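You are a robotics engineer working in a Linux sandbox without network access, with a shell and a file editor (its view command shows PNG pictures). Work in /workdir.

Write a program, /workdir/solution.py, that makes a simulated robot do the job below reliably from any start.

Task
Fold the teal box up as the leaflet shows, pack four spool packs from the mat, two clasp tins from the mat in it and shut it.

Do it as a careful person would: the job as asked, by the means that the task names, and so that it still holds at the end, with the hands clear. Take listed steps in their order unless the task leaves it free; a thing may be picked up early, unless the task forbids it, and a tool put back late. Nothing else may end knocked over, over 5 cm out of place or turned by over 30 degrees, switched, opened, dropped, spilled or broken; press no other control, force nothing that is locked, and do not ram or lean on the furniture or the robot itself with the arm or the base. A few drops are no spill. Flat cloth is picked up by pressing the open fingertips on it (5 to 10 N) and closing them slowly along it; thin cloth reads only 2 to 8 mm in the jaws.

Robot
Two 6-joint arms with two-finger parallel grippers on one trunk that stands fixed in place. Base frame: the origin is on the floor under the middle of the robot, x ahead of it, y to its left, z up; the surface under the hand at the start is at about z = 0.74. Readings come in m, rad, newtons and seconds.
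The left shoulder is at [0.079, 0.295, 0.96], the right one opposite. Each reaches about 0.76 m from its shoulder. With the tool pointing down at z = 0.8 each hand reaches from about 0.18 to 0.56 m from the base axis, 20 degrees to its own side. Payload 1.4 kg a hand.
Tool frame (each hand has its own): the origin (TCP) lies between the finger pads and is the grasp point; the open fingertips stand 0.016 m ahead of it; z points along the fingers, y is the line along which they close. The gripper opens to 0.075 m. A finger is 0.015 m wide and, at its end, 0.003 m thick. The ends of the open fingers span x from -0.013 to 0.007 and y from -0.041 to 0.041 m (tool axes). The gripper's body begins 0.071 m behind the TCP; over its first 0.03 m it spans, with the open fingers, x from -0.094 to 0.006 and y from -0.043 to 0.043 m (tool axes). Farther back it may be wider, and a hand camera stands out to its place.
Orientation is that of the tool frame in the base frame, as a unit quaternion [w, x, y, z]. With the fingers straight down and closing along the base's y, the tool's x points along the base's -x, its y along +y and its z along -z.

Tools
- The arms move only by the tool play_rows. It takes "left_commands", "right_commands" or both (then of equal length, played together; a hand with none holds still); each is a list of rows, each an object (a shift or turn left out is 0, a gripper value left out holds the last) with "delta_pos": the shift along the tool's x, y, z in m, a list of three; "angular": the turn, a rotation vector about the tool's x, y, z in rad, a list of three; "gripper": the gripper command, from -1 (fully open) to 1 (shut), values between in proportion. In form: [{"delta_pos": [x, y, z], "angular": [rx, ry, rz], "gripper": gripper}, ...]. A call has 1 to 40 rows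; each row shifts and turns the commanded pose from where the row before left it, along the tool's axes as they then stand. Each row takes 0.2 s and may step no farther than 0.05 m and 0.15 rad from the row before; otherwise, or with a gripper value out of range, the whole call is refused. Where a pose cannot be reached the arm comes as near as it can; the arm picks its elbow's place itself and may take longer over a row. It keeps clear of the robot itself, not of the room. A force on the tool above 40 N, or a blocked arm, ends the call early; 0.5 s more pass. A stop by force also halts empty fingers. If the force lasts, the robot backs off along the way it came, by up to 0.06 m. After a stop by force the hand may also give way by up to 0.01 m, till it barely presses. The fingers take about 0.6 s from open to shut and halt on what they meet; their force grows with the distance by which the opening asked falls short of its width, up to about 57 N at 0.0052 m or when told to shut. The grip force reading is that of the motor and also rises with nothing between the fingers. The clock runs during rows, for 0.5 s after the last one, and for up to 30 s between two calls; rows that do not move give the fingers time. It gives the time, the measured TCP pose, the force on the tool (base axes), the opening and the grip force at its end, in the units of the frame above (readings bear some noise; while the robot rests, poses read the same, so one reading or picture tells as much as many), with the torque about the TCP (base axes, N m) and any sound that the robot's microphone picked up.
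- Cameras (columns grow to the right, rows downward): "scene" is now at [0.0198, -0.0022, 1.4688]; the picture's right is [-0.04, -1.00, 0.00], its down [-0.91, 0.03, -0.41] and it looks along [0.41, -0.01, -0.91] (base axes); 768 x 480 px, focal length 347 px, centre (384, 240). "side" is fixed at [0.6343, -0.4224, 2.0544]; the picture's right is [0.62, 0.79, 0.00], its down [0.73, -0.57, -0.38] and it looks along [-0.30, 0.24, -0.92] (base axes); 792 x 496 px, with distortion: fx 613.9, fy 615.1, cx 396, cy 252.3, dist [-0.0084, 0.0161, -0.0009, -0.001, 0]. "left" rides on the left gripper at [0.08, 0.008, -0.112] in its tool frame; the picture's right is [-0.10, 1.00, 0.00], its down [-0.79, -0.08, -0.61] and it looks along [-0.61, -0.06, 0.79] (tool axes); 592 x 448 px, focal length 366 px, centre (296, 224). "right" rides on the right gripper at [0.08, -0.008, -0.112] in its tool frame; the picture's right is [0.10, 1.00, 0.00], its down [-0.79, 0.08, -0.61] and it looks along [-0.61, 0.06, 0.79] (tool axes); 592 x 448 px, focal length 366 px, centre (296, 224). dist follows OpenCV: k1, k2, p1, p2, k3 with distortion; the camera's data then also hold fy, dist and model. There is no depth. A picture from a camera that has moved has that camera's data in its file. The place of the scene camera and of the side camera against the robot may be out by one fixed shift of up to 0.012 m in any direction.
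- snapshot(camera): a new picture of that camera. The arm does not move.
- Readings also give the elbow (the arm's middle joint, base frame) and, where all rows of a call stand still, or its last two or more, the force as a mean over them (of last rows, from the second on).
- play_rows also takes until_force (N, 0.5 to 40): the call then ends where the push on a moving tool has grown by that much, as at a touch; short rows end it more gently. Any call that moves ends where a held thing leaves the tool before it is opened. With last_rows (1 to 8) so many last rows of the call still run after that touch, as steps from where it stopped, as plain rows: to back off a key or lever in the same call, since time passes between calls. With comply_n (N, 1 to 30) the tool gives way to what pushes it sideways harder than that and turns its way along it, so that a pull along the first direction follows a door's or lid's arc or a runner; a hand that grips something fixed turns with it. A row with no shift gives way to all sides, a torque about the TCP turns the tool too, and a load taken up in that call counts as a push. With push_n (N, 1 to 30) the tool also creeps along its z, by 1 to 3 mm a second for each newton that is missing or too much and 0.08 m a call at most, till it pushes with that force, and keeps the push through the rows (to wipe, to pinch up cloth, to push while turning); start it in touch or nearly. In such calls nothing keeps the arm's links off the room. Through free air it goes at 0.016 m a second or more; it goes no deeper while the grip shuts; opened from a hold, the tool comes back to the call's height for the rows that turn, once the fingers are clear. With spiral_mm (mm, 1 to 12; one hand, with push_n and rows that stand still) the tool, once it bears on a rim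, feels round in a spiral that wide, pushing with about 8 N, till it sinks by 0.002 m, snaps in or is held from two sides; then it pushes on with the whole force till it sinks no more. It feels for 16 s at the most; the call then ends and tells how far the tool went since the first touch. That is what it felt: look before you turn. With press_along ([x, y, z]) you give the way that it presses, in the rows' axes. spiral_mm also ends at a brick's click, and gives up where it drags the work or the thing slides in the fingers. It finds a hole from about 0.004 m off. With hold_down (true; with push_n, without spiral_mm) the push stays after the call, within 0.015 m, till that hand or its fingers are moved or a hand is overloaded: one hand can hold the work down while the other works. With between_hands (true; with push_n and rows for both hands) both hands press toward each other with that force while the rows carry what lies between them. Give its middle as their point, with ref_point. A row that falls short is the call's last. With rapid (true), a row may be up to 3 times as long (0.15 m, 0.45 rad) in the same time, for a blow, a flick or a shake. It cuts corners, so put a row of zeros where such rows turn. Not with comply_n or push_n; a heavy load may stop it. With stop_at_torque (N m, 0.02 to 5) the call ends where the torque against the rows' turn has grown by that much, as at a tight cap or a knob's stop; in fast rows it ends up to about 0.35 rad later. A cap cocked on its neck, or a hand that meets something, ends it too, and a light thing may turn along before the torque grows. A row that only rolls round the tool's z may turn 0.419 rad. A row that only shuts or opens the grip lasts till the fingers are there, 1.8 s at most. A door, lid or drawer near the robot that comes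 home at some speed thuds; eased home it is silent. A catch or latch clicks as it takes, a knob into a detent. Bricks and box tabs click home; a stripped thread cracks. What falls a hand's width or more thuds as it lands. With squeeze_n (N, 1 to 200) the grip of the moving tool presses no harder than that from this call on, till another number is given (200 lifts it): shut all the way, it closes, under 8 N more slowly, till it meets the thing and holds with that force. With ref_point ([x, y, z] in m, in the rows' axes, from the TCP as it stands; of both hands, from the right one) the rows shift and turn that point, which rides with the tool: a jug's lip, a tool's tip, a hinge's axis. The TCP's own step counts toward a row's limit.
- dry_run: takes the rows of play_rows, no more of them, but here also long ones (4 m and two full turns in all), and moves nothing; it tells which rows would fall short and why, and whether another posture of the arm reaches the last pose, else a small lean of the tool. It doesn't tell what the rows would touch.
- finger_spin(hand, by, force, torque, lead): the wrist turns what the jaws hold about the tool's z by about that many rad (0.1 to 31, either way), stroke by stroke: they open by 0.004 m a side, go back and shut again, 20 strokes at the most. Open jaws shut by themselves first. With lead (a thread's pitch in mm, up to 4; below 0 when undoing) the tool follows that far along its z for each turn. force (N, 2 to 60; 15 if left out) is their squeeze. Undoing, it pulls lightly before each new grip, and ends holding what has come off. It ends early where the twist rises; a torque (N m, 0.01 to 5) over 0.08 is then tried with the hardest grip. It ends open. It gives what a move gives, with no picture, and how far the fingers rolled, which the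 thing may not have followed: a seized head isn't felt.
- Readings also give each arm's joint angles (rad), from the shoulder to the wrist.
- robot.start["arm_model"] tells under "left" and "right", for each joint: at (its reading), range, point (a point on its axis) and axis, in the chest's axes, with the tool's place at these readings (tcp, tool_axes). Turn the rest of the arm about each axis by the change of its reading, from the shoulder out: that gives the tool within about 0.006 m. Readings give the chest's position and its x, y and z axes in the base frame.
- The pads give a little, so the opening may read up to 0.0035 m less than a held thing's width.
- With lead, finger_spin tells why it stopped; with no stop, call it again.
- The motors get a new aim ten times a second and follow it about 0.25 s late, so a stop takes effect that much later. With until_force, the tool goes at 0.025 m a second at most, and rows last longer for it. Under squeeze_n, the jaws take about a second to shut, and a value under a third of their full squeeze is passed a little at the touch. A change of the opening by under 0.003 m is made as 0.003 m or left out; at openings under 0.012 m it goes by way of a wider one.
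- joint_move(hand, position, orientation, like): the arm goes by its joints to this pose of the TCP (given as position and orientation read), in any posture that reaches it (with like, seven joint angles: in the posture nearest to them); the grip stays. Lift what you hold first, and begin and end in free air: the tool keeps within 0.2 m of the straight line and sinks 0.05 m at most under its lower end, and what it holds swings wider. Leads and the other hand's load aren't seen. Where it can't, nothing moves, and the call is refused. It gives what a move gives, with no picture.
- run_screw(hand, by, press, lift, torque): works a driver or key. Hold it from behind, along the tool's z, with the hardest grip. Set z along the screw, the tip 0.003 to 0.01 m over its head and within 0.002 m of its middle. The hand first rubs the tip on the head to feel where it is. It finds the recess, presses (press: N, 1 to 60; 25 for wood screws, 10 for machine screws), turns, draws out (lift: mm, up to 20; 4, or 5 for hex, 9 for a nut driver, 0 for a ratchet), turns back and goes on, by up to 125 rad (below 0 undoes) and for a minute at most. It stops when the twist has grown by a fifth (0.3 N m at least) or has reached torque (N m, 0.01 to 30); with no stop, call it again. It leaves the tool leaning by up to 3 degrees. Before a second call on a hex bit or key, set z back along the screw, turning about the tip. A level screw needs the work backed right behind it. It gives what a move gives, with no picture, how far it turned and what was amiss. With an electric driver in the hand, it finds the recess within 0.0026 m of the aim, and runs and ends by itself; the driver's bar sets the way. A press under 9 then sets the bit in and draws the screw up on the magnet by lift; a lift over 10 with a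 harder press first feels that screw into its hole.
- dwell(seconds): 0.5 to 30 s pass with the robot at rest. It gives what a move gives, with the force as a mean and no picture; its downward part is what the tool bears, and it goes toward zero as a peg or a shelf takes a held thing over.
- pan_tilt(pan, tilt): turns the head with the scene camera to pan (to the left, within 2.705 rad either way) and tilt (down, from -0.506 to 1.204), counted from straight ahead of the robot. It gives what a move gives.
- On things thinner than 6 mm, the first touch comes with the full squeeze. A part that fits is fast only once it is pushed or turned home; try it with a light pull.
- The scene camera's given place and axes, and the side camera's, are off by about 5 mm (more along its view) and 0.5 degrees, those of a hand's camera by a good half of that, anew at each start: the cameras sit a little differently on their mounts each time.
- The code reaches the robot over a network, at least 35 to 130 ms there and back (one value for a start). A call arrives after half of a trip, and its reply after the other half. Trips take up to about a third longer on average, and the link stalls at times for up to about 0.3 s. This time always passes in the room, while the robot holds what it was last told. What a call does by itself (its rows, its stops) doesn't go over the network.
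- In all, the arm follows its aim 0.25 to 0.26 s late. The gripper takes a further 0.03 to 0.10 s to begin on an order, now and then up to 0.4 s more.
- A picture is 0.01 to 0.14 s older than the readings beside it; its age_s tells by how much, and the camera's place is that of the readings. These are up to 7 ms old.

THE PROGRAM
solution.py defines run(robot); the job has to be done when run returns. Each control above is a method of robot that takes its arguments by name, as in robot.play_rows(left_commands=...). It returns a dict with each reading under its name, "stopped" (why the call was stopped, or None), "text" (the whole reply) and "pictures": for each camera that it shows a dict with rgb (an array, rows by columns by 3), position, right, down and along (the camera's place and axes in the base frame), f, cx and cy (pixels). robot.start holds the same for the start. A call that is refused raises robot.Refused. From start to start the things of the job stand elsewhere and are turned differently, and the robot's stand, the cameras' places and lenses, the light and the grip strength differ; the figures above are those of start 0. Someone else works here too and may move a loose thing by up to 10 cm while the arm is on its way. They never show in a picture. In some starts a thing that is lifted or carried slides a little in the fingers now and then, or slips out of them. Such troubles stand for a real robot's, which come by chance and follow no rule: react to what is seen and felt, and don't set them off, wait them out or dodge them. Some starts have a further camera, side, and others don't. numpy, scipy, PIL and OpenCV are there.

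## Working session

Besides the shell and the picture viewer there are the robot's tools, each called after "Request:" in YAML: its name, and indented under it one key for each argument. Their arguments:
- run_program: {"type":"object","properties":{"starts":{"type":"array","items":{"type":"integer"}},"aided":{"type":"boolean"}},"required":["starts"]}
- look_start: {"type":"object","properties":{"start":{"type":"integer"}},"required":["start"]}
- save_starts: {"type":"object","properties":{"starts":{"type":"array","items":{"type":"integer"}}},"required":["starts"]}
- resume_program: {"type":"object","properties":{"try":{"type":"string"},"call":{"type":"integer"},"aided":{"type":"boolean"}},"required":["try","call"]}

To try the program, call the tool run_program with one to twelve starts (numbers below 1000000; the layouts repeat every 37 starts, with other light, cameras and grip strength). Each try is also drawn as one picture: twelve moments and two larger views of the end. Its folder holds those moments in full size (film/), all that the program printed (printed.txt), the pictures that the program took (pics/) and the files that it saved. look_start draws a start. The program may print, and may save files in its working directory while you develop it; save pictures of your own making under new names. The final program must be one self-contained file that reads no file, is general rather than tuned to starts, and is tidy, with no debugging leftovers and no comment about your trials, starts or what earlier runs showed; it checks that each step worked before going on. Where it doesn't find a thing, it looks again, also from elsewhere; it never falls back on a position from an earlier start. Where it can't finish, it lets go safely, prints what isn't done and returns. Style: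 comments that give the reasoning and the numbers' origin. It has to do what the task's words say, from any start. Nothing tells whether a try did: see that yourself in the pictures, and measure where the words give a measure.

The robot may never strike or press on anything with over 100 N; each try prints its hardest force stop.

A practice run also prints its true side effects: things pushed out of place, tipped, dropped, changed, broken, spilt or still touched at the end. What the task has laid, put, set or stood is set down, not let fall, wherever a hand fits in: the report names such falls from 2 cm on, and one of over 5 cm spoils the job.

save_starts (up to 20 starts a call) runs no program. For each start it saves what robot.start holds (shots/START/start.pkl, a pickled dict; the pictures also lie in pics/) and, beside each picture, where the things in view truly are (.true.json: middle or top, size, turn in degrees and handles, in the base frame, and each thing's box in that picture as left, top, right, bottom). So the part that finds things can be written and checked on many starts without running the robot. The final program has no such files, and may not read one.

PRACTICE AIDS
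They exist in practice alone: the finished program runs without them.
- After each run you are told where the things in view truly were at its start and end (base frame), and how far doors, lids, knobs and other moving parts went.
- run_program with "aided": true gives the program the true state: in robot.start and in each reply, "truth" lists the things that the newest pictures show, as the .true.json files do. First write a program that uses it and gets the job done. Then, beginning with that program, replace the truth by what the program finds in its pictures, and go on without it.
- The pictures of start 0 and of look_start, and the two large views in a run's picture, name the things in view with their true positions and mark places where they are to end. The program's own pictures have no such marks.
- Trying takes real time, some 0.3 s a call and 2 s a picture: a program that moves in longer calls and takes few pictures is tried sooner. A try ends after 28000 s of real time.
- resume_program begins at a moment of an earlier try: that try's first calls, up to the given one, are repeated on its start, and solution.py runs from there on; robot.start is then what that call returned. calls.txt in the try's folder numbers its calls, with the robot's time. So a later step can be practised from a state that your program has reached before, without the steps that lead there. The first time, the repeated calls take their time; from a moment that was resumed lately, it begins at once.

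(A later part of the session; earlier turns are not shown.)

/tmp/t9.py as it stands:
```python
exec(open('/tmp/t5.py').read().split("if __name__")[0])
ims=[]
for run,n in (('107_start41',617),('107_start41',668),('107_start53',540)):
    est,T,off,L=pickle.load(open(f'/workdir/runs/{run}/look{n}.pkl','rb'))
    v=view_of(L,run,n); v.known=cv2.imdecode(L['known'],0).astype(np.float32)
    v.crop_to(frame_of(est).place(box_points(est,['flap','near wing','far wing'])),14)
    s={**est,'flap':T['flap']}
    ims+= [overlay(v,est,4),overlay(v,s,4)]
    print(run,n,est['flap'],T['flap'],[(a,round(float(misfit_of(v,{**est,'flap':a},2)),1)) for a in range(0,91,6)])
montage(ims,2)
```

```bash
cd /workdir; cat src/p4* src/p8*; cat dev/w.py; cat mk.sh; cat dev/st.sh
```

```text
# ---------------------------------------------------------------------- items

MAT, MAT_HALF = 0.005, np.array([0.088, 0.135])  # its thickness and half sides


def pinkness(rgb):
    """About 0.4 on the spools' thread, 0.1 at most on all else."""
    r, g, b = np.moveaxis(rgb.astype(np.float32), -1, 0)
    return np.maximum(r - g, 0) / (r + g + b + 30)


def lightness(rgb):
    """A logarithm, so that contrasts are the same in sun and shade."""
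    return np.log(rgb.astype(np.float32).mean(axis=-1) + 20)


def spool_marks(along):
    """Points on the upper side of a pack's two spools (0.029 across, side by side along x)."""
    return [(middle + 0.0135 * np.sin(a), y, 0.0145 + 0.0135 * np.cos(a))
            for middle in (-0.0145, 0.0145) for a in (-0.9, -0.3, 0.3, 0.9) for y in along]


def border_marks(x, y, z):
    """Points along a rectangle of these half sides."""
    return [(a * x, b * y, z) for s in (-1, 1) for k in (-0.7, 0, 0.7) for a, b in ((s, k), (k, s))]


# A thing is told by a feature that is high at some marks on it and low at others: a pack by the
# thread that shows on both sides of its 0.019 band, a tin by the 0.028 x 0.016 label on its grey
# round lid. It is gripped across its width, along x. least is about what empty places score at the most.
Kind = namedtuple('Kind', 'name width length height rounding feature high low least')
PACK = Kind('spool pack', 0.058, 0.044, 0.029, 0, pinkness, spool_marks((-0.0125, 0.0125)),
            spool_marks((-0.006, 0.006)) + [(x, y, 0.022) for x in (-0.035, 0.035) for y in (-0.0125, 0.0125)] * 2, 0.03)
TIN = Kind('clasp tin', 0.043, 0.043, 0.023, 0.0215, lightness, border_marks(0.0115, 0.0058, 0.023),
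           border_marks(0.0172, 0.0112, 0.023), 0.22)
DARK_MAT = Kind('mat', *MAT_HALF * 2, MAT, 0, lightness,
                *([mark for off in (0.003, 0.01) for mark in border_marks(*MAT_HALF + s * off, 0)] for s in (1, -1)), 0)
Item = namedtuple('Item', 'kind x y yaw foot')


def distance(item, other):
    return np.hypot(item.x - other.x, item.y - other.y)


def from_item(item, points):
    kind, local = item.kind, (points - (item.x, item.y, TABLE + item.foot)) @ turn(UP, item.yaw)
    beyond = np.maximum(abs(local[..., :2]) - (kind.width / 2, kind.length / 2) + kind.rounding, 0)
    return np.maximum(np.hypot(beyond[..., 0], beyond[..., 1]) - kind.rounding, local[..., 2] - kind.height)


def match(view, kind, xs, ys, yaws, foot):
    """Contrast between a kind's high and low marks, for each turn and place."""
    distance = np.linalg.norm(view.place - (xs.mean(), ys.mean(), TABLE))
    image = cv2.GaussianBlur(kind.feature(view.rgb), (0, 0), 0.001 * view.f / distance)
    scores = []
    for yaw in yaws:
        high, low = (np.array([view.from_above(image, xs + x, ys + y, foot + z)
                               for x, y, z in np.array(marks) @ turn(UP, yaw).T]) for marks in (kind.high, kind.low))
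        scores.append(high.mean(axis=0) - low.mean(axis=0) - low.std(axis=0) - 0.25 * high.std(axis=0))
    if not kind.rounding:
        return np.array(scores)
    # In shade or glare the label hardly stands out from the glossy lid, but the lid's round outline does.
    inside, outside = (np.array([view.from_above(image, xs + x, ys + y, foot + kind.height)
                                 for x, y in ray(np.arange(0, 360, 24)).T * (kind.rounding + off)])
                       for off in (-0.004, 0.0045))
    return np.array(scores) + np.maximum(abs((inside - outside).mean(axis=0)) - (inside - outside).std(axis=0), 0)


def pinpoint(view, item, within):
    """The item's best fit near where it was thought to be, and its contrast there."""
    for reach, turns in ((within, 18), (within / 4, 6)):
        steps = np.linspace(-1, 1, 13)
        xs, ys, yaws = item.x + steps * reach, item.y + steps * reach, item.yaw + steps[::2] * turns
        scores = match(view, item.kind, xs, ys, yaws, item.foot)
        k, i, j = np.unravel_index(scores.argmax(), scores.shape)
        item = item._replace(x=xs[i], y=ys[j], yaw=yaws[k])
    return item, scores.max()


def find(view, kind, count, xs, ys, foot_at, taken=()):
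    """Up to count things of a kind, best first, but none where one is taken already."""
    yaws = np.arange(0, 180, 15)
    scores = match(view, kind, xs, ys, yaws, MAT)
    best, found = scores.max(axis=0), []
    for other in taken:
        best[np.hypot(xs[:, None] - other.x, ys - other.y) < 0.036] = -1
    for _ in range(count + 2):
        i, j = np.unravel_index(best.argmax(), best.shape)
        found.append(pinpoint(view, Item(kind, xs[i], ys[j], yaws[scores[:, i, j].argmax()], foot_at(xs[i], ys[j])), 0.008))
        best[np.hypot(xs[:, None] - xs[i], ys - ys[j]) < 0.036] = -1
    return [item for item, score in sorted(found, key=lambda fit: -fit[1])[:count] if score > kind.least]


# -------------------------------------------------------------------- packing

# Three rows on the base, from the back. The fingers fit beside each place, the wings and the flap pass
# outside them. The rows are close, so a pack is lowered a little ahead of its place and shoved back.
PLACES = [Item(kind, x, y, 0, BOARD) for kind, y in ((PACK, -0.057), (PACK, -0.01), (TIN, 0.042)) for x in (0.04, -0.04)]
SHOVE = {PACK.name: 0.008, TIN.name: 0}
OVER_ITEMS, OVER_WALLS = 0.046, 0.069  # heights of a carried item's foot: 0.012 over what it passes
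LEANS = (0, 8, 16, 24, 32, 40, 47, -10, -18)

# heading: where the hand's camera points. The lean is the same all the way, so the item stays level.
Stance = namedtuple('Stance', 'margin item heading')
Transfer = namedtuple('Transfer', 'score side lean start end')


def grip_on(item, heading, lean, gap, height=0):
    R = upright(np.r_[ray(heading), 0], lean)
    return Aim(np.array([item.x, item.y, TABLE + item.foot + 0.007 + height]) + R[:, 2] * (0.007, 0.007, 0), R, gap)


def loading():
    """Only ever planned, so that the box is slid to where one hand reaches all its places."""
    def stroke(hand):
        frame = Frame(0, 0, 0)
        for place in PLACES:
            hand.go([frame.inward(grip_on(place, 90 * hand.way.flip, hand.way.lean, 0.06, up)) for up in (0, 0.075)])

    ways = [Way(lean / 200, flip, lean) for flip in (1, -1) for lean in LEANS[:4]]
    return Step('packing', stroke, [ways], EITHER_HAND, {})


def ahead_of(bench, item):
    """Where an item that is to lie here gets lowered."""
    if item.foot != BOARD:
        return item
    x, y = ray(bench.box['yaw'] + 90) * SHOVE[item.kind.name]
    return item._replace(x=item.x + x, y=item.y + y)


def carry_aims(bench, lean, start, end):
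    """As low as may be, so that an item that slips does not fall far."""
    swing, goal, aims = (end.heading - start.heading + 180) % 360 - 180, ahead_of(bench, end.item), []
    for k in np.linspace(0, 1, 9):
        x, y = np.add(np.multiply(start.item[1:3], 1 - k), np.multiply(goal[1:3], k))
        height = OVER_WALLS if bench.from_base(np.array([x, y, TABLE])) < 0.08 else OVER_ITEMS
        aims.append(grip_on(goal._replace(x=x, y=y, foot=0), start.heading + swing * k, lean, 0, height))
    return aims


class Packer:
    """Finds out, for the table as it is now, how an item can get into the box."""

    def __init__(self, bench):
        self.bench = bench
        self.card = cKDTree(frame_of(bench.box).place(box_points(bench.box)))
        self.stowed = list(map(bench.on_table, bench.packed))

    def margin(self, side, aims, held):
        q = self.bench.arms[side].rough(np.array([aim.p for aim in aims]), np.array([aim.R for aim in aims]))
        reach = joint_slack(q).min() / 0.12
        if reach <= 0:
            return reach
        centres, radii = (np.concatenate(part) for part in zip(*map(hand_in_space, aims)))
        # The fingers are meant to come close to the base and to the table; the rest of the hand is not.
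        high = centres[:, 2] > TABLE + 0.022
        room = np.min([self.bench.room(centres, held), np.where(high, self.card.query(centres)[0], 1),
                       np.where(radii > 0.012, centres[:, 2] - TABLE - MAT, 1)]
                      + [from_item(item, centres) for item in self.stowed], axis=0)
        return min(reach, ((room - radii).min() + 0.002) / 0.008, (body_room(side, q, hull(WIDE)).min() + 0.008) / 0.02)

    def stances(self, side, lean, item, held):
        """The two best ways for a hand to stand to an item, or to the place where it is to lie."""
        free = item.kind is TIN and (item is held or item.foot != BOARD)
        gap, found = min(WIDE, item.kind.width + (0.02 if item is held else 0.008)), []
        for heading in item.yaw + (np.arange(0, 360, 20) if free else np.array([90, -90])):
            aims = [grip_on(item, heading, lean, gap, height) for height in (0, 0.075)]
            found.append(Stance(self.margin(side, aims, held), item, heading))
        return sorted((stance for stance in found if stance.margin > 0), key=lambda stance: -stance.margin)[:2]

    def transfer(self, item, goals, held=None):
        """The best way to take an item to one of these places, or None."""
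        failed = [(miss.side, miss.lean) for name, miss in self.bench.misses
                  if name == 'transfer' and distance(miss.start.item, item) < 0.01]
        options = [Transfer(worth(min(start.margin, end.margin)) - max(lean / 200, -lean / 80)
                            - 0.1 * failed.count((side, lean)), side, lean, start, end)
                   for side, lean in product(SIDES, LEANS) for start in self.stances(side, lean, item, held or item)
                   for goal in goals for end in self.stances(side, lean, goal, held or item)]
        for option in sorted(options, key=lambda option: -option.score):
            aims = [aim._replace(gap=item.kind.width) for aim in carry_aims(self.bench, *option[2:])]
            if self.margin(option.side, aims, held or item) > 0.1:
                return option
        return None

    def places_for(self, item):
        """The free places in the hindmost row that is not full, if that row is for its kind."""
        free = [place for place in PLACES if all(distance(place, other) > 0.03 for other in self.bench.packed)]
        own = [place for place in free if place.kind is item.kind]
        return [self.bench.on_table(place) for place in own if place.y == own[0].y]

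    def stopover(self, item, least):
        """A transfer to a free spot from which one of the hands can take the item on into the box."""
        bench = self.bench
        spots = np.array([(x, y, TABLE) for x, y in product(np.arange(0.28, 0.6, 0.02), np.arange(-0.2, 0.26, 0.02))])
        low = spots + UP * 0.01
        clear = np.min([bench.room(low, item) - 0.055, self.card.query(low)[0] - 0.07, bench.from_base(spots) - 0.07,
                        spots[:, 0] - bench.edge - 0.04, abs(bench.from_mat(spots)) - 0.025], axis=0) > 0
        for x, y, _ in sorted(spots[clear], key=lambda spot: np.hypot(spot[0] - 0.25, spot[1]))[:24:3]:
            for yaw in (90, 60, 120)[:1 if item.kind is TIN else 3]:
                there = item._replace(x=x, y=y, yaw=yaw, foot=bench.foot_at(x, y))
                first = self.transfer(item, [there])
                second = first and self.transfer(there, self.places_for(item), item)
                if second and min(first.score, second.score) > least:
                    return first
        return None

    def next_transfer(self):
        """Packs before tins, as they lie behind them; the easiest first."""
        for kind, _ in ORDER:
            items = sorted((item for item in self.bench.items if item.kind is kind), key=lambda item: item.x)
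            direct = [option for item in items for option in [self.transfer(item, self.places_for(item))] if option]
            best = max(direct, key=lambda option: option.score, default=None)
            if best and best.score > 0.45:
                return best
            for item in items:
                option = self.stopover(item, best.score + 0.15 if best else -1)
                if option:
                    return option
            if best:
                return best
        return None


def move_item(bench, transfer, wary):
    _, side, lean, start, end = transfer
    arm, kind = bench.arms[side], start.item.kind

    def go(aims, **options):
        bench.rig.go({side: aims}, **options)

    def lower(item, heading, gap, **options):
        """Gives the item shifted by what the hand was found to be off, just above the others."""
        go([grip_on(item, heading, lean, gap, 0.036)], speed=0.01, **options)
        miss = 0.7 * (arm.pose().p - arm.goal.p)
        item = item._replace(x=item.x - miss[0], y=item.y - miss[1], foot=item.foot - miss[2])
        go([grip_on(item, heading, lean, gap, height) for height in (0.03, 0)], speed=0.006, **options)
        return item

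    def check_grip():
        if abs(arm.opening - kind.width + 0.001) > 0.006:
            raise Setback(f'the {kind.name} is not squarely in the jaws')

    def set_down(stance):
        ahead = ahead_of(bench, stance.item)
        item = lower(ahead, stance.heading, 0, carrying=True)
        item = item._replace(x=item.x + stance.item.x - ahead.x, y=item.y + stance.item.y - ahead.y)
        go([grip_on(item, stance.heading, lean, 0)], speed=0.004, carrying=True)
        arm.gap = arm.opening
        aim = grip_on(item, stance.heading, lean, min(WIDE, arm.opening + 0.009))
        go([aim] * 3 + [raised(aim, 0.075)], speed=0.012, squeeze_n=200)

    over = grip_on(start.item, start.heading, lean, WIDE, 0.04)
    bench.travel(side, arm.solve(over._replace(p=over.p - over.R[:, 2] * 0.04)), WIDE)
    bench.rig.sync(side)
    seen, contrast = pinpoint(bench.hand_view(arm, bench.picture(side), arm.links()), start.item, 0.016)
    if contrast < kind.least:
        if wary:
            raise Setback(f'the {kind.name} seems to have been moved')
        seen = start.item  # the head camera has just found it there again; it shows badly from this side
    start = start._replace(item=seen, heading=start.heading + (seen.yaw - start.item.yaw) * (kind is PACK))
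    go([grip_on(lower(seen, start.heading, min(WIDE, kind.width + 0.02)), start.heading, lean, 0)] * 4,
       closing=1, squeeze_n=20)
    check_grip()
    try:
        go(carry_aims(bench, lean, start, end), speed=0.018, carrying=True)
        check_grip()
        set_down(end)
    except Setback:
        if arm.opening > 0.02 and arm.gap == 0:  # still held: put it back rather than let it fall
            p, R = arm.pose()[:2]
            here = Stance(0, seen._replace(x=p[0], y=p[1]), bearing(R[:, 0]))
            go(carry_aims(bench, lean, here, start), speed=0.012, carrying=True)
            set_down(start)
        raise


# ---- development wrapper (never part of the final program)
import pickle,sys,time,glob,traceback,builtins
np.set_printoptions(precision=3,suppress=True,linewidth=250)
RESUME=None; STOP=None; FIRST=None; CAP=4200
LOGF=open('log.txt','a'); G={'n':0,'stage':0,'last':{},'t0':time.time(),'steps':[],'off':None,'known':{}}
def log(*a): builtins.print(*a,file=LOGF,flush=True)
def print(*a): log('PRINT',*a); builtins.print(G['n'],*[str(x)[:110] for x in a])
AB={'far wall':'fW','near wall':'nW','far front ear':'ffe','near front ear':'nfe','far back ear':'fbe','near back ear':'nbe','front wall':'FW','wall top':'wt','inner wall':'iw','back wall':'BW','lid':'lid','flap':'fl','far wing':'fg','near wing':'ng'}
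def truth():
    T={t['name'][9:]:t for t in G['last'].get('truth',[]) if t['name'].startswith('teal box')}; s={}
    for k,t in T.items():
        if k=='': s.update(x=t['centre'][0],y=t['centre'][1],yaw=t['yaw']%360-180,tilt=t.get('tilt',0))
        elif 'now' in t: s[k.replace('left side','far wall').replace('right side','near wall').replace('left','far').replace('right','near').replace('lid w','w').replace('lid f','f')]=t['now']
    for k,v in s.items(): G['known'][k]=v
    return {**{k:v for k,v in G['known'].items() if k in AB},**s}
def show(s):
    if not s: return ''
    return ('[%.0f %.0f %.0f%s] '%(s['x']*1e3,s['y']*1e3,s['yaw'],' T%d'%s['tilt'] if s.get('tilt') else '') if 'x' in s else '')+' '.join('%s=%.0f'%(a,s[k]) for k,a in AB.items() if abs(s.get(k,0))>1.5)
class Spy:
    def __init__(s,r): s.r=r; s.start=r.start; s.Refused=r.Refused; G['last']=r.start
    def __getattr__(s,k):
        def f(**kw):
            G['n']+=1
            try: r=getattr(s.r,k)(**kw)
            except s.Refused as e: log(G['n'],'REFUSED',k,str(e)[:200]); raise
            G['last']={**G['last'],**r}; truth()
            if r.get('stopped') or r.get('heard'): log(G['n'],'   !',r.get('stopped'),r.get('heard'))
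            return r
        return f
def wrap(cls,name):
    def deco(g):
        f=getattr(cls,name); setattr(cls,name,lambda *a,**k:g(f,*a,**k))
    return deco
@wrap(Rig,'play')
def _(f,rig,steps,**o):
    fr=sys._getframe(2); names=[]
    while fr and len(names)<2:
        if fr.f_code.co_name not in('<lambda>','_','go','swing','lead'): names.append('%s:%d'%(fr.f_code.co_name,fr.f_lineno))
        fr=fr.f_back
    try: f(rig,steps,**o)
    finally:
        b=G['bench']; out=[]; R=frame_of(b.box).R if b.box else np.eye(3)
        for side in steps:
            a=rig.arms[side]; p=a.pose().p; t=frame_of(b.box).local(p) if b.box else p
            lag=(np.linalg.norm(a.commanded[0]-a.reading[0])*1e3,np.linalg.norm(rotvec(a.commanded[1]@a.reading[1].T))*100)
            out.append(('lag%.0f/%.0f '%lag if lag[0]>60 or lag[1]>20 else '')+'%s(%s) e(%s) g%.1f/%.0f F(%s)'%(side[0].upper(),*(' '.join('%.0f'%x for x in v) for v in(t*1e3,(p-a.goal.p)@R*1e3)),a.opening*1e3,G['last'][side+'_gripper_force'],' '.join('%.0f'%x for x in np.array(G['last'][side+'_wrist_force'])@R)))
        log(G['n'],'%.0fs'%G['last'].get('clock',0),'<'.join(names),*out,show(truth()) if not names[0].startswith('travel') else '')
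def save(b):
    d={k:v for k,v in b.__dict__.items() if k not in('robot','rig','arms','items','packed','mat','misses')}
    flat=lambda it:it and (it.kind.name,)+tuple(it[1:])
    arms={s:{k:(tuple(v) if isinstance(v,Aim) else v) for k,v in a.__dict__.items()} for s,a in b.arms.items()}
    pickle.dump((d,arms,b.rig.heard,[list(map(flat,l)) for l in(b.items,b.packed,[b.mat])],G['stage'],G['off']),open('state%d.pkl'%G['n'],'wb'))
def restore(b,file):
    d,arms,b.rig.heard,lists,G['stage'],G['off']=pickle.load(open(file,'rb')); b.__dict__.update(d); K={k.name:k for k in(PACK,TIN,DARK_MAT)}
    b.items,b.packed,(b.mat,)=[[it and Item(K[it[0]],*it[1:]) for it in l] for l in lists]
    for s,a in b.arms.items(): a.__dict__.update(arms[s]); a.goal=Aim(*a.goal)
@wrap(Bench,'look')
def _(f,b,expected=None):
    t0=time.time(); before=b.box; v=f(b,expected); T=truth(); d={}
    if 'x' in T:
        if G['off'] is None: G['off']={k:b.box[k]-T[k] for k in('x','y','yaw')}
        d={k:b.box[k]-T[k]-G['off'].get(k,0) for k in T if k in b.box}
    log(G['n'],'LOOK',show(b.box),'| err',show(d),'| items',len(b.items),len(b.packed),'ov %.2f'%v.overlap(b.box)[0],'%.0fs/%.0fs'%(time.time()-t0,time.time()-G['t0']))
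    if b.packed or G['stage']==7:
        log('   est',[(i.kind.name[0],round(i.x*1e3),round(i.y*1e3),round(i.yaw)) for i in b.items])
        if 'x' in T: log('   true',[(t['name'][0],*(round(float(x)*1e3) for x in frame_of(T).local(np.array([*t['centre'][:2],t['foot_top_z'][0]]))),round((t['yaw']-T['yaw']+90)%180-90),t.get('tilt')) for t in G['last']['truth'] if t['name'] in('spool pack','clasp tin')])
    pickle.dump((b.box,T,G['off'],dict(before=before,expected=expected,png=cv2.imencode('.png',v.rgb)[1],known=cv2.imencode('.png',v.known.astype(np.uint8))[1],f=v.f,centre=v.centre,place=v.place,axes=v.axes)),open('look%d.pkl'%G['n'],'wb')); save(b); return v
@wrap(Bench,'calibrate')
def _(f,b,arm):
    r=f(b,arm); log('CAL',arm.side,r,np.degrees(arm.errors[:6]).round(1),(arm.errors[6:9]*1e3).round(1)); return r
def perform(b,step,choice,wary,f=perform):
    if time.time()-G['t0']>CAP: raise GiveUp('time cap')
    log('STEP',step.name,'m=%.2f s=%.2f'%(choice.margin,choice.score),'/'.join('%s%+d,%d'%(c[0],w.flip,w.lean) for c,w in zip(choice.cast,choice.ways)),show(step.leaves))
    r=f(b,step,choice,wary); G['steps'].append(AB.get(step.name,step.name[0])+('%.0f'%b.box[step.name] if step.name in b.box else '')); return r
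def move_item(b,t,wary,f=move_item):
    if time.time()-G['t0']>CAP+300: raise GiveUp('time cap')
    log('ITEM',t.start.item.kind.name,t.side,t.lean,'s=%.2f'%t.score,np.array(t.start.item[1:]),t.start.heading,'->',np.array(t.end.item[1:]),t.end.heading); G['steps'].append('i'+t.side[0]); f(b,t,wary)
SABOTAGE=()
@wrap(Crease,'jaws')
def _(f,c,inner,outer,*a,**k):
    fr=sys._getframe(2)
    if G.get('sab') and fr.f_code.co_name=='on_flap' and not any(s.startswith('lid') for s in G['steps']): outer=np.add(inner,0.055*ray(-10)); a=a[:1]
    return f(c,inner,outer,*a,**k)
def run(robot):
    G['bench']=b=Bench(Spy(robot)); key=round(robot.start['left_position'][0]*1e4); G['sab']=key in SABOTAGE; log('KEY',key,G['sab'])
    if RESUME:
        key=(round(robot.start['clock'])); 
        for run_,n in RESUME:
            restore(b,glob.glob(f'/workdir/runs/{run_}*/state{n}.pkl')[0]); G['n']=n
    try:
        for G['stage'] in range(G['stage'] if FIRST is None else FIRST,len(STAGES) if STOP is None else STOP):
            log('STAGE',STAGES[G['stage']].__name__); STAGES[G['stage']](b)
        print('DONE')
    except (GiveUp,Setback,robot.Refused) as reason:
        b.back_off(); print(f'Not done: {reason}.')
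    except Exception:
        log(traceback.format_exc()); builtins.print(traceback.format_exc()[-400:])
    log('STEPS',*G['steps']); builtins.print(*G['steps'],'|',show(b.box),'%.0fs'%(time.time()-G['t0']))
#!/bin/bash
# mk.sh ["python line"]: development build; mk.sh final: the program itself
cd /workdir
if [ "$1" = final ]; then cat src/p[0-9]*.py > solution.py; else { cat src/p[0-9]*.py dev/w.py; echo "$1"; } > solution.py; fi
(cd /tmp && python3 -c "exec(compile(open('/workdir/solution.py').read(),'s','exec'))") && wc -l solution.py
#!/bin/bash
# st.sh run step nth [drop-regex]: the log of the nth step of that name
awk -v s="STEP $2" -v k=$3 'index($0,"STEP ")==1||index($0,"ITEM ")==1{on=0} index($0,s)==1{n++; if(n==k)on=1} on' /workdir/runs/$1/log.txt | grep -v -E "^[0-9]+ [0-9]+s travel" | sed -E "s/^([0-9]+) [0-9]+s ([a-z_]+):[0-9]+<[a-zA-Z_<>]+:[0-9]+/\1 \2/; s/ stroke//; s/\| items.*//; s/ (${4:-fW|nW|ffe|nfe|fbe|nbe})=[0-9-]+//g" | cut -c1-${W:-150}
```

```bash
cd /workdir; grep -E "STEP|LOOK|Setback|lid:" runs/108_start64/log.txt | tail -50 | cut -c1-260; echo; grep -E "STEP|LOOK" runs/108_start49/log.txt | head -24 | cut -c1-240
```

```text
739 2091s tuck_lid:2076<stroke:2091 L(-1 86 56) e(-4 8 2) g47.3/0 F(0 -1 12) [470 -104 7] fW=89 nW=89 ffe=90 nfe=90 fbe=90 nbe=90 FW=90 wt=90 iw=89 BW=90 lid=79 fl=23 fg=88 ng=88
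740 2095s tuck_lid:2078<stroke:2091 L(5 81 93) e(2 2 -1) g47.3/0 F(0 0 -5) [470 -102 7] fW=89 nW=89 ffe=90 nfe=90 fbe=90 nbe=90 FW=90 wt=90 iw=89 BW=89 lid=75 fl=44 fg=88 ng=88
741 2098s tuck_lid:2079<stroke:2091 R(-10 -123 120) e(0 2 -1) g0.0/40 F(1 1 -5) [470 -102 7] fW=89 nW=89 ffe=90 nfe=90 fbe=90 nbe=90 FW=90 wt=90 iw=89 BW=88 lid=75 fl=45 fg=88 ng=88
746 LOOK [467 -112 7] fW=90 nW=90 ffe=90 nfe=90 fbe=90 nbe=90 FW=90 wt=83 iw=97 BW=49 lid=52 fl=45 fg=89 ng=89 | err [0 -0 -0] wt=-7 iw=8 BW=-40 | items 0 6 ov 0.95 18s/2864s
STEP lid m=4.15 s=1.10 r+1,22/l-1,25 BW=89 lid=92 fl=87
758 2142s tuck_lid:2064<stroke:2091 L(-2 76 175) e(-2 -1 -0) g49.8/0 F(-9 10 -4) [470 -96 6] fW=89 nW=89 ffe=90 nfe=90 fbe=90 nbe=90 FW=90 wt=90 iw=89 BW=90 lid=72 fl=46 fg=88 ng=88
759 2144s tuck_lid:2065<stroke:2091 L(-0 57 138) e(-0 0 -2) g49.8/0 F(0 1 2) [470 -95 6] fW=89 nW=89 ffe=90 nfe=90 fbe=90 nbe=90 FW=90 wt=90 iw=89 BW=90 lid=72 fl=46 fg=88 ng=88
760 2146s tuck_lid:2066<stroke:2091 L(0 64 122) e(-0 6 -7) g36.0/0 F(9 -10 0) [470 -95 6] fW=89 nW=89 ffe=90 nfe=90 fbe=90 nbe=90 FW=90 wt=90 iw=89 BW=90 lid=72 fl=46 fg=88 ng=88
761 2149s tuck_lid:2067<stroke:2091 R(-12 -91 35) e(-2 1 -0) g0.0/40 F(2 -1 3) [470 -95 6] fW=89 nW=89 ffe=90 nfe=90 fbe=89 nbe=89 FW=90 wt=90 iw=89 BW=85 lid=71 fl=46 fg=88 ng=88
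762 2150s tuck_lid:2073<stroke:2091 L(-3 66 110) e(-3 12 -14) g33.1/1 F(8 -6 -1) R(-11 -88 35) e(-1 3 -0) g0.0/40 F(0 -2 3) [470 -98 6] fW=89 nW=89 ffe=90 nfe=90 fbe=89 nbe=89 FW=90 wt=90 iw=89 BW=86 lid=76 fl=54 fg=88 ng=88
763 2152s tuck_lid:2073<stroke:2091 L(-1 67 100) e(-3 17 -20) g30.4/1 F(8 -3 -1) R(-12 -89 34) e(-2 2 -1) g0.0/40 F(-0 -2 3) [471 -100 6] fW=89 nW=89 ffe=90 nfe=90 fbe=89 nbe=89 FW=90 wt=90 iw=89 BW=86 lid=78 fl=73 fg=88 ng=88
764 2153s tuck_lid:2073<stroke:2091 L(12 61 106) e(10 14 -6) g27.8/2 F(0 5 6) R(-10 -91 34) e(-0 0 -1) g0.0/40 F(-0 -4 4) [475 -103 4] fW=89 nW=89 ffe=90 nfe=90 fbe=89 nbe=89 FW=90 wt=90 iw=89 BW=86 lid=78 fl=74 fg=88 ng=88
765 2154s tuck_lid:2073<stroke:2091 L(13 63 98) e(17 14 -1) g27.8/2 F(1 6 6) R(-10 -92 34) e(-0 -1 -1) g0.0/40 F(-0 -5 4) [476 -103 4] fW=89 nW=89 ffe=90 nfe=90 fbe=89 nbe=89 FW=90 wt=90 iw=89 BW=86 lid=80 fl=71 fg=88 ng=88
766 2156s tuck_lid:2073<stroke:2091 L(12 64 92) e(22 12 7) g24.9/1 F(4 8 7) R(-11 -93 34) e(-1 -2 -2) g0.0/40 F(-0 -4 3) [476 -104 4] fW=89 nW=89 ffe=90 nfe=90 fbe=89 nbe=89 FW=90 wt=90 iw=89 BW=87 lid=82 fl=68 fg=88 ng=88
767 2157s tuck_lid:2073<stroke:2091 L(9 64 81) e(21 10 6) g22.1/1 F(2 7 -2) R(-11 -95 33) e(-1 -4 -2) g0.0/40 F(-0 -3 4) [474 -106 5] fW=89 nW=89 ffe=90 nfe=90 fbe=89 nbe=89 FW=90 wt=90 iw=89 BW=87 lid=82 fl=52 fg=88 ng=88
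768 2158s tuck_lid:2073<stroke:2091 L(7 62 77) e(19 5 11) g22.1/1 F(-2 7 3) R(-11 -95 33) e(-1 -4 -2) g0.0/41 F(-0 -3 3) [474 -107 5] fW=89 nW=89 ffe=90 nfe=90 fbe=89 nbe=89 FW=90 wt=90 iw=89 BW=87 lid=82 fl=43 fg=88 ng=88
769 2160s tuck_lid:2075<stroke:2091 L(-13 74 61) e(-1 -2 1) g47.3/0 F(-6 7 2) R(-12 -86 35) e(-2 5 -1) g0.0/40 F(-1 -2 3) [469 -99 6] fW=89 nW=89 ffe=90 nfe=90 fbe=89 nbe=90 FW=90 wt=90 iw=89 BW=90 lid=86 fl=41 fg=88 ng=88
770 2161s tuck_lid:2075<stroke:2091 L(-10 75 60) e(-2 -4 9) g47.3/0 F(-0 -2 11) R(-12 -85 35) e(-2 6 -1) g0.0/40 F(-2 -3 4) [469 -98 6] fW=89 nW=89 ffe=90 nfe=90 fbe=89 nbe=90 FW=90 wt=90 iw=89 BW=90 lid=86 fl=40 fg=88 ng=88
771 2162s tuck_lid:2075<stroke:2091 L(-11 75 59) e(-6 -7 14) g47.4/0 F(-3 -2 14) R(-12 -85 35) e(-2 6 -1) g0.0/40 F(-2 -3 2) [469 -98 6] fW=89 nW=89 ffe=90 nfe=90 fbe=89 nbe=90 FW=90 wt=90 iw=89 BW=90 lid=86 fl=42 fg=88 ng=88
772 2164s tuck_lid:2075<stroke:2091 lag79/19 L(-10 75 59) e(-8 -11 16) g47.5/1 F(-2 -2 18) R(-12 -85 35) e(-2 6 -1) g0.0/40 F(-1 -2 4) [469 -98 6] fW=89 nW=89 ffe=90 nfe=91 fbe=89 nbe=90 FW=90 wt=90 iw=89 BW=90 lid=86 fl=43 fg=88 ng=88
773 2170s tuck_lid:2076<stroke:2091 lag79/19 L(-11 75 58) e(-9 -11 16) g47.5/2 F(-3 -1 17) [469 -98 6] fW=89 nW=89 ffe=90 nfe=91 fbe=89 nbe=90 FW=91 wt=90 iw=89 BW=90 lid=86 fl=42 fg=88 ng=88
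774 2173s tuck_lid:2078<stroke:2091 L(-6 81 81) e(-4 -5 -2) g47.3/0 F(-0 -1 -5) [470 -97 6] fW=89 nW=89 ffe=90 nfe=90 fbe=90 nbe=90 FW=90 wt=90 iw=90 BW=90 lid=86 fl=44 fg=88 ng=88
775 2177s tuck_lid:2079<stroke:2091 R(-11 -125 119) e(-1 1 -2) g0.0/40 F(-0 1 -5) [470 -97 6] fW=89 nW=89 ffe=90 nfe=90 fbe=90 nbe=90 FW=90 wt=90 iw=90 BW=90 lid=79 fl=44 fg=88 ng=88
780 LOOK [467 -107 5] fW=90 nW=90 ffe=90 nfe=90 fbe=90 nbe=90 FW=90 wt=83 iw=97 BW=50 lid=52 fl=44 fg=89 ng=89 | err [0 -0 -1] wt=-7 iw=8 BW=-40 | items 0 6 ov 0.96 17s/2975s
STEP lid m=4.32 s=0.80 r+1,22/l-1,25 BW=89 lid=92 fl=87
792 2220s tuck_lid:2064<stroke:2091 L(-1 75 176) e(-1 -1 0) g49.6/0 F(-9 10 -3) [469 -91 5] fW=89 nW=89 ffe=90 nfe=90 fbe=90 nbe=90 FW=90 wt=90 iw=90 BW=90 lid=72 fl=46 fg=88 ng=88
793 2222s tuck_lid:2065<stroke:2091 L(-1 55 144) e(-1 -2 3) g49.6/0 F(1 0 4) [469 -91 5] fW=89 nW=89 ffe=90 nfe=90 fbe=90 nbe=90 FW=90 wt=90 iw=90 BW=90 lid=72 fl=46 fg=88 ng=88
794 2224s tuck_lid:2066<stroke:2091 L(-1 66 118) e(-1 8 -8) g35.7/0 F(9 -9 0) [469 -91 5] fW=89 nW=89 ffe=90 nfe=90 fbe=90 nbe=90 FW=90 wt=90 iw=90 BW=90 lid=72 fl=46 fg=88 ng=88
795 2227s tuck_lid:2067<stroke:2091 R(-14 -91 34) e(-4 1 -1) g0.0/40 F(-3 -1 3) [469 -91 5] fW=89 nW=89 ffe=90 nfe=90 fbe=89 nbe=89 FW=90 wt=90 iw=90 BW=85 lid=72 fl=46 fg=88 ng=88
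796 2228s tuck_lid:2073<stroke:2091 L(-2 68 108) e(-2 14 -15) g32.9/0 F(9 -6 -0) R(-13 -86 34) e(-3 5 -1) g0.0/40 F(-1 -2 3) [470 -92 5] fW=89 nW=89 ffe=90 nfe=90 fbe=89 nbe=89 FW=90 wt=90 iw=90 BW=86 lid=76 fl=56 fg=88 ng=88
797 2230s tuck_lid:2073<stroke:2091 L(1 66 102) e(-1 18 -18) g30.1/1 F(7 -2 -1) R(-12 -89 34) e(-2 2 -1) g0.0/40 F(-2 -2 4) [472 -94 4] fW=89 nW=89 ffe=90 nfe=90 fbe=89 nbe=89 FW=90 wt=90 iw=90 BW=86 lid=77 fl=76 fg=88 ng=88
798 2231s tuck_lid:2073<stroke:2091 L(14 60 112) e(13 13 -1) g27.3/1 F(1 6 6) R(-11 -91 34) e(-1 0 -1) g0.0/40 F(-3 -4 5) [475 -97 2] fW=89 nW=89 ffe=90 nfe=90 fbe=89 nbe=89 FW=90 wt=90 iw=90 BW=86 lid=76 fl=70 fg=88 ng=88
799 2232s tuck_lid:2073<stroke:2091 L(14 64 99) e(20 15 2) g27.3/1 F(1 5 5) R(-12 -91 34) e(-2 -0 -2) g0.0/40 F(-4 -4 4) [475 -98 2] fW=89 nW=89 ffe=90 nfe=90 fbe=89 nbe=89 FW=90 wt=90 iw=90 BW=86 lid=81 fl=70 fg=88 ng=88
800 2234s tuck_lid:2073<stroke:2091 L(12 64 91) e(24 12 8) g27.3/2 F(3 8 6) R(-12 -92 33) e(-2 -1 -2) g0.0/40 F(-3 -5 4) [475 -98 2] fW=89 nW=89 ffe=90 nfe=90 fbe=89 nbe=89 FW=90 wt=90 iw=90 BW=87 lid=83 fl=66 fg=88 ng=88
801 2235s tuck_lid:2073<stroke:2091 L(11 64 81) e(23 9 8) g24.4/1 F(2 7 -1) R(-12 -93 33) e(-2 -2 -2) g0.0/40 F(-2 -4 4) [474 -100 3] fW=89 nW=89 ffe=90 nfe=90 fbe=89 nbe=89 FW=90 wt=90 iw=90 BW=87 lid=87 fl=48 fg=88 ng=88
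802 2236s tuck_lid:2073<stroke:2091 L(10 62 77) e(22 4 12) g21.6/0 F(0 7 1) R(-12 -94 33) e(-2 -2 -2) g0.0/40 F(-3 -4 4) [474 -101 3] fW=89 nW=89 ffe=90 nfe=90 fbe=89 nbe=89 FW=90 wt=90 iw=90 BW=87 lid=87 fl=38 fg=88 ng=88
803 2238s tuck_lid:2075<stroke:2091 L(-7 73 62) e(5 -3 4) g46.8/0 F(-4 5 4) R(-12 -86 34) e(-2 5 -1) g0.0/40 F(-1 -2 3) [470 -94 4] fW=89 nW=89 ffe=90 nfe=90 fbe=89 nbe=90 FW=90 wt=90 iw=90 BW=90 lid=86 fl=42 fg=88 ng=88
804 2239s tuck_lid:2075<stroke:2091 L(-7 73 61) e(3 -7 12) g46.8/0 F(-0 -3 12) R(-12 -85 34) e(-2 6 -1) g0.0/40 F(-2 -3 4) [470 -94 4] fW=89 nW=89 ffe=90 nfe=90 fbe=89 nbe=90 FW=90 wt=90 iw=90 BW=90 lid=86 fl=43 fg=88 ng=88
805 2240s tuck_lid:2075<stroke:2091 lag64/15 L(-7 73 60) e(1 -11 17) g46.9/0 F(1 -2 16) R(-12 -85 34) e(-2 6 -1) g0.0/39 F(-2 -4 2) [470 -94 4] fW=89 nW=89 ffe=90 nfe=90 fbe=89 nbe=90 FW=90 wt=90 iw=90 BW=90 lid=86 fl=45 fg=88 ng=88
806 2242s tuck_lid:2075<stroke:2091 lag84/21 L(-6 72 60) e(0 -15 20) g46.9/1 F(-1 -3 18) R(-12 -85 34) e(-2 6 -1) g0.0/40 F(-2 -3 3) [470 -94 4] fW=89 nW=89 ffe=90 nfe=90 fbe=89 nbe=90 FW=90 wt=90 iw=90 BW=90 lid=86 fl=45 fg=88 ng=88
807 2248s tuck_lid:2076<stroke:2091 lag83/21 L(-6 74 59) e(-0 -14 18) g46.8/1 F(-2 -3 18) [470 -94 4] fW=89 nW=89 ffe=90 nfe=90 fbe=89 nbe=90 FW=91 wt=90 iw=90 BW=90 lid=86 fl=43 fg=88 ng=88
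808 2252s tuck_lid:2078<stroke:2091 L(-8 85 80) e(-2 -2 -0) g46.8/0 F(-1 -0 -5) [471 -91 4] fW=89 nW=89 ffe=90 nfe=90 fbe=90 nbe=90 FW=90 wt=89 iw=90 BW=90 lid=86 fl=42 fg=88 ng=88
809 2255s tuck_lid:2079<stroke:2091 R(-11 -125 119) e(-1 -0 -2) g0.0/40 F(0 1 -5) [471 -91 4] fW=89 nW=89 ffe=90 nfe=90 fbe=90 nbe=90 FW=90 wt=89 iw=90 BW=90 lid=79 fl=42 fg=88 ng=88
814 LOOK [467 -101 3] fW=90 nW=90 ffe=90 nfe=90 fbe=90 nbe=90 FW=90 wt=83 iw=97 BW=50 lid=51 fl=43 fg=89 ng=89 | err [-0 -0 -1] wt=-6 iw=7 BW=-40 | items 0 6 ov 0.96 17s/3093s
STEP carry m=5.51 s=1.15 r-1,0 [422 -90 0] 
823 LOOK [406 2 -6] fW=90 nW=90 ffe=90 nfe=90 fbe=90 nbe=90 FW=90 wt=83 iw=97 BW=53 lid=52 fl=46 fg=89 ng=89 | err [-1 0 -0] wt=-6 iw=7 lid=-4 fl=-3 fg=3 ng=3 | items 0 6 ov 0.96 9s/3129s
STEP carry m=4.37 s=1.15 r-1,0 [407 -40 0] 
831 LOOK [342 141 -3] fW=90 nW=90 ffe=90 nfe=90 fbe=90 nbe=90 FW=90 wt=83 iw=97 BW=54 lid=59 fl=46 fg=89 ng=89 | err [-2 1 2] wt=-6 iw=7 lid=4 fl=-5 fg=4 ng=4 | items 0 6 ov 0.95 11s/3165s
STEP carry m=1.44 s=0.99 l+1,22 [392 -165 0] 
STEPS nW9 nW25 nW60 c nW60 c nW60 c nW85 c fW14 fW33 fW87 nbe92 c nfe88 ffe89 c fbe92 c wt30 c FW52 c iw97 t c ng9 ng23 c fg9 fg22 fg90 c ng86 c fl3 fl5 fl22 fl65 c BW33 il ir il ir il il il il ir lid52 lid52 lid51 c c

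38 LOOK [417 -187 -21]  | err [0 0 0]  | items 6 0 ov 0.98 8s/170s
75 LOOK [417 -187 -21]  | err [-0 -0 0]  | items 6 0 ov 0.98 4s/300s
STEP drag m=4.06 s=1.13 r+1,0 [445 -215 -21] 
85 LOOK [449 -217 -21]  | err [0 -0 -0]  | items 6 0 ov 0.98 6s/323s
STEP near wall m=1.50 s=1.00 r-1,15 nW=16
96 LOOK [446 -216 -21] nW=18 | err [0 -0 0]  | items 6 0 ov 0.98 9s/359s
STEP near wall m=2.42 s=0.65 r-1,0 nW=89 nfe=-8 nbe=-8
107 LOOK [452 -222 -22] nW=111 nfe=2 nbe=-5 | err [1 -1 -1] nW=50 nbe=-6 | items 6 0 ov 0.98 8s/402s
STEP carry m=0.20 s=0.17 r+1,0 [340 -440 16] 
116 LOOK [418 -299 -23] nW=103 nfe=2 nbe=-21 | err [-53 -63 2] nW=55 nbe=-21 | items 6 0 ov 0.86 6s/427s
STEP far wall m=1.40 s=0.45 r+1,0 fW=16
124 LOOK [468 -236 -25] nW=105 nfe=2 nbe=-22 | err [-2 1 0] nW=57 nbe=-22 | items 6 0 ov 0.99 8s/445s
STEP carry m=0.31 s=0.28 r-1,0 [340 -415 8] 
132 LOOK [438 -260 -25] nW=108 nfe=2 nbe=-15 | err [-14 -16 -4] nW=60 nbe=-14 | items 6 0 ov 0.94 9s/473s
STEP carry m=0.56 s=0.53 r+1,0 [340 -440 16] 
141 LOOK [448 -242 -21] nW=109 nfe=2 nbe=-18 | err [-3 1 -0] nW=61 nbe=-17 | items 6 0 ov 0.99 7s/496s
STEP far wall m=2.41 s=0.29 r-1,-12 fW=16
151 LOOK [449 -243 -21] fW=7 nW=111 nfe=2 nbe=-18 | err [-4 1 1] fW=6 nW=63 nbe=-17 | items 6 0 ov 0.98 8s/534s
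STEP carry m=0.89 s=0.86 r+1,0 [340 -340 16] 
160 LOOK [448 -242 -21] fW=8 nW=110 nfe=2 nbe=-20 | err [-4 1 1] fW=7 nW=62 nbe=-19 | items 6 0 ov 0.98 6s/559s
STEP carry m=0.91 s=0.88 r+1,0 [340 -340 16] 
169 LOOK [448 -243 -21] fW=7 nW=107 nfe=2 nbe=-22 | err [-4 1 1] fW=6 nW=59 nbe=-20 | items 6 0 ov 0.98 7s/587s
STEP far wall m=2.41 s=0.29 r-1,-12 fW=24
180 LOOK [450 -243 -22] fW=8 nW=108 nfe=2 nbe=-24 | err [-4 1 1] fW=6 nW=60 nbe=-23 | items 6 0 ov 0.98 9s/625s
```

```bash
cd /workdir; grep -E "STEP|LOOK|PRINT" runs/108_start64/log.txt | head -22 | cut -c1-200; cat /tmp/t11.py /tmp/t5.py; for r in runs/108_*; do echo $r $(grep STEPS $r/log.txt | cut -c1-330); done
```

```text
38 LOOK [528 -227 -25]  | err [0 0 0]  | items 6 0 ov 0.98 4s/154s
74 LOOK [528 -227 -25]  | err [0 -0 -0]  | items 6 0 ov 0.98 2s/279s
STEP near wall m=2.93 s=0.66 r-1,30 nW=16
85 LOOK [526 -226 -25] nW=9 | err [-1 -0 0]  | items 6 0 ov 0.98 8s/314s
STEP near wall m=2.94 s=1.00 r-1,30 nW=25
96 LOOK [520 -226 -25] nW=25 | err [-0 -0 1]  | items 6 0 ov 0.99 8s/351s
STEP near wall m=3.40 s=0.58 r-1,15 nW=89 nfe=-8 nbe=-8
107 LOOK [523 -229 -26] nW=60 nfe=2 nbe=5 | err [2 -2 -1] nW=-5 nfe=2 nbe=5 | items 6 0 ov 0.97 9s/396s
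STEP carry m=4.86 s=1.15 r-1,0 [482 -215 -40] 
116 LOOK [502 -209 -23] nW=53 nfe=2 nbe=5 | err [-1 -1 -0] nfe=2 nbe=5 | items 6 0 ov 0.99 8s/426s
STEP near wall m=1.75 s=0.61 r-1,0 nW=89 nfe=-8 nbe=-8
127 LOOK [507 -209 -24] nW=60 nfe=3 nbe=5 | err [1 -2 -0] nW=-5 nfe=3 nbe=5 | items 6 0 ov 0.97 9s/471s
STEP carry m=4.86 s=1.15 r-1,0 [482 -215 -40] 
136 LOOK [504 -206 -24] nW=53 nfe=3 nbe=5 | err [-0 -0 0] nfe=3 nbe=5 | items 6 0 ov 0.99 7s/500s
STEP near wall m=1.65 s=0.60 r-1,0 nW=89 nfe=-8 nbe=-8
147 LOOK [510 -207 -25] nW=60 nfe=3 nbe=5 | err [1 -1 -1] nW=-5 nfe=3 nbe=5 | items 6 0 ov 0.97 11s/545s
STEP carry m=4.86 s=1.15 r-1,0 [482 -215 -40] 
156 LOOK [508 -233 -39] nW=61 nfe=3 nbe=5 | err [1 -2 -0] nW=-5 nfe=3 nbe=5 | items 6 0 ov 0.97 6s/571s
STEP near wall m=3.46 s=0.45 r-1,43 nW=90 nfe=-8 nbe=-8
166 LOOK [499 -222 -37] nW=85 nfe=-11 nbe=-11 | err [0 -1 0] nW=-2 | items 6 0 ov 0.98 10s/613s
STEP carry m=0.49 s=0.46 r-1,0 [377 -340 24] 
175 LOOK [377 -347 23] nW=85 nfe=-6 nbe=-11 | err [-0 -1 0] nW=-2 nfe=6 nbe=2 | items 6 0 ov 0.98 9s/648s
exec(open('/tmp/t5.py').read().split("if __name__")[0])
for f in sorted(glob.glob('/workdir/runs/10[567]_*/look*.pkl')):
    run,n=f.split('/')[-2],int(re.search(r'look(\d+)',f)[1])
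    try: est,T,off,L=pickle.load(open(f,'rb'))
    except Exception: continue
    ex=L['expected'] or {}
    names=[k for k in ex if k in T and k in HINGED and ex[k]>0]
    if len(names)!=1: continue
    k=names[0]
    if not(k=='flap' and ex[k]>55 or abs(T[k]-ex[k])>25 or abs(est[k]-T[k])>14): continue
    v=view_of(L,run,n); v.known=cv2.imdecode(L['known'],0).astype(np.float32); v.crop_to(frame_of(est).place(box_points(est)),56)
    A=np.arange(0,103,6); m=np.array([misfit_of(v,{**est,k:a},2) for a in A])
    near=lambda a:m[abs(A-a)<=10].min()
    print(run,n,k,'before %.0f exp %.0f true %.0f est %.0f'%(L['before'][k],ex[k],T[k],est[k]),'| min %.1f at %d; near before %+.1f, near expected %+.1f'%(m.min(),A[m.argmin()],near(L['before'][k])-m.min(),near(ex[k])-m.min()))
exec(open('/workdir/dev/lib.py').read()); import re,types
cv2.setNumThreads(1)
def view_of(L,run,n):
    rgb=cv2.imdecode(L['png'],1); v=View({'rgb':rgb,'f':L['f'],'cx':L['centre'][0]+0.5,'cy':L['centre'][1]+0.5,'position':L['place'],'right':L['axes'][:,0],'down':L['axes'][:,1],'along':L['axes'][:,2]})
    st=pickle.load(open(f'/workdir/runs/{run}/state{n}.pkl','rb'))
    return Bench.hide_others(types.SimpleNamespace(leaflet=st[0]['leaflet'],packed=st[3][1]),v)
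if __name__=='__main__':
  FIX={**dict.fromkeys([n for n in HINGED if 'ear' in n or n in('near wall','far wall','front wall')],89.5),**TUCKED,'near wing':89,'far wing':89}
  loose=['back wall','lid','flap']
  for run in sys.argv[1:]:
    prev=None; k=0
    for n in sorted(int(re.search(r'look(\d+)',f)[1]) for f in glob.glob(f'/workdir/runs/{run}/look*.pkl')):
        est,T,off,L=pickle.load(open(f'/workdir/runs/{run}/look{n}.pkl','rb'))
        ex=L['expected'] or {}
        if 'lid' in ex and 'x' in T and k<4:
            k+=1
            before={**L['before'],**FIX} if prev is None or k==2 else prev
            before={**before,**FIX}
            if ex['lid']>50: ex=SHUT
            v=view_of(L,run,n); t=time.time(); s=refit_box(v,{**before,**ex},{k:before[k] for k in ex if k in loose},loose); prev=s
            f=lambda s:' '.join('%.0f'%s.get(k,-99) for k in loose)
            print(run,n,'true',f(T),'wings %.0f %.0f'%(T['near wing'],T['far wing']),'| old',f(est),'| new',f(s),'dxy %.0f %.0f %.1f'%tuple((s[k]-T[k]-off[k])*m for k,m in(('x',1e3),('y',1e3),('yaw',1))),'ov %.2f %d'%v.overlap(s),'%.1fs'%(time.time()-t))
runs/108_start47 STEPS nW1 nW3 nW10 d fW10 fW24 fW88 c nW23 nW84 c nbe90 nfe88 ffe89 c fbe93 c wt35 c FW48 c iw97 t ng17 c fg12 fg28 fg90 ng29 c ng83 c c fl11 fl19 fl62 c BW31 ir il ir il il il il lid91
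runs/108_start49 STEPS d nW18 nW111 c fW0 c c fW7 c c fW8 c c c c fW9 c c c c c fW11 c c c c c c fW10 c c c c c c c c fW10 c c c c fW27 fW29 fW30 c fW13 fW17 fW34 fW87 fbe92 c ffe88
runs/108_start51 STEPS nW19 nW67 c fW10 fW23 fW88 nW87 c nbe92 nfe89 ffe89 c fbe91 c wt34 c FW50 c iw97 t ng14 ng29 c ng84 ng86 fg9 fg33 fg93 fl17 fl27 fl64 c BW32 ir il ir il il il il c lid89
runs/108_start54 STEPS d nW8 d nW23 nW63 c nW84 c fW5 fW14 fW29 fW87 nbe96 c nfe82 c fbe96 c ffe85 nfe80 wt36 c FW49 c iw97 c ng12 ng24 c fg10 fg18 fg92 c ng83 ng88 c fl8 fl19 fl58 c BW24 il ir il ir il il il il il ir lid48 lid48 lid48 c lid88
runs/108_start55 STEPS nW8 nW24 nW63 c nW85 c fW4 fW18 fW88 nbe93 c nfe87 c fbe92 ffe89 c wt35 c FW51 c iw97 t c ng12 ng26 c fg8 fg12 fg21 fg90 c c ng90 c fl11 fl23 fl64 c BW34 il ir il ir il il il il il ir c lid92
runs/108_start58 STEPS nW7 nW20 nW64 c fW6 fW22 fW87 nW85 c nbe93 nfe87 ffe89 c fbe92 c wt25 c FW25 FW47 c iw97 t fg22 fg89 ng8 ng25 fg93 c ng84 fl10 ng87 fl24 fl62 BW26 ir ir ir il ir il c lid90
runs/108_start60 STEPS nW8 nW25 fW7 fW19 fW87 nW62 nW83 fbe93 c nbe94 nfe87 ffe89 c wt32 c FW42 FW49 c FW56 FW52 iw97 c fg7 fg20 fg89 c fg92 ng7 ng23 c ng83 ng85 fl18 fl65 c BW22 ir ir il il il il c lid92
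runs/108_start63 STEPS d nW10 nW24 nW67 c nW84 c fW6 fW24 fW88 c nbe94 nfe87 c ffe89 c fbe92 c wt18 c c wt22 c FW42 FW52 c iw97 t t t c t t c fg6 fg17 fg24 fg89 c ng10 ng24 fg94 ng83 c c fl15 fl25 fl65 c BW31 ir il ir il il il il ir il il ir il lid89
runs/108_start64 STEPS nW9 nW25 nW60 c nW60 c nW60 c nW85 c fW14 fW33 fW87 nbe92 c nfe88 ffe89 c fbe92 c wt30 c FW52 c iw97 t c ng9 ng23 c fg9 fg22 fg90 c ng86 c fl3 fl5 fl22 fl65 c BW33 il ir il ir il il il il ir lid52 lid52 lid51 c c
runs/108_start69 STEPS d nW-0 nW1 d nW7 nW22 nW67 c nW85 c fW6 fW20 fW88 c nbe91 nfe89 c fbe91 c ffe89 c wt27 c FW50 c iw97 ng11 ng26 c ng83 ng87 c fg13 fg30 fg91 fl17 fl27 fl63 c BW34 ir ir il il ir il il ir c lid90
runs/108_start71 STEPS nW11 nW12 nW25 nW61 c nW62 c c nW53 fW6 fW24 fW88 nW81 nW90 c nbe94 nfe87 c ffe88 c fbe92 c wt30 c FW51 c iw97 t t t c ng11 ng22 c fg10 fg20 fg90 c ng82 c c fl17 fl67 c BW26 ir il ir il il il il il il ir ir lid51 lid89
runs/108_start72 STEPS nW10 nW23 nW62 c fW7 fW10 fW24 fW87 nW63 c nW84 c nbe93 nfe87 c ffe89 c fbe92 c wt27 c FW5 FW42 c FW46 iw97 t t t c fg21 fg89 fg92 c ng10 ng25 c ng85 c fl13 fl25 fl64 c BW29 ir ir ir il ir ir lid51 lid54 lid98
```

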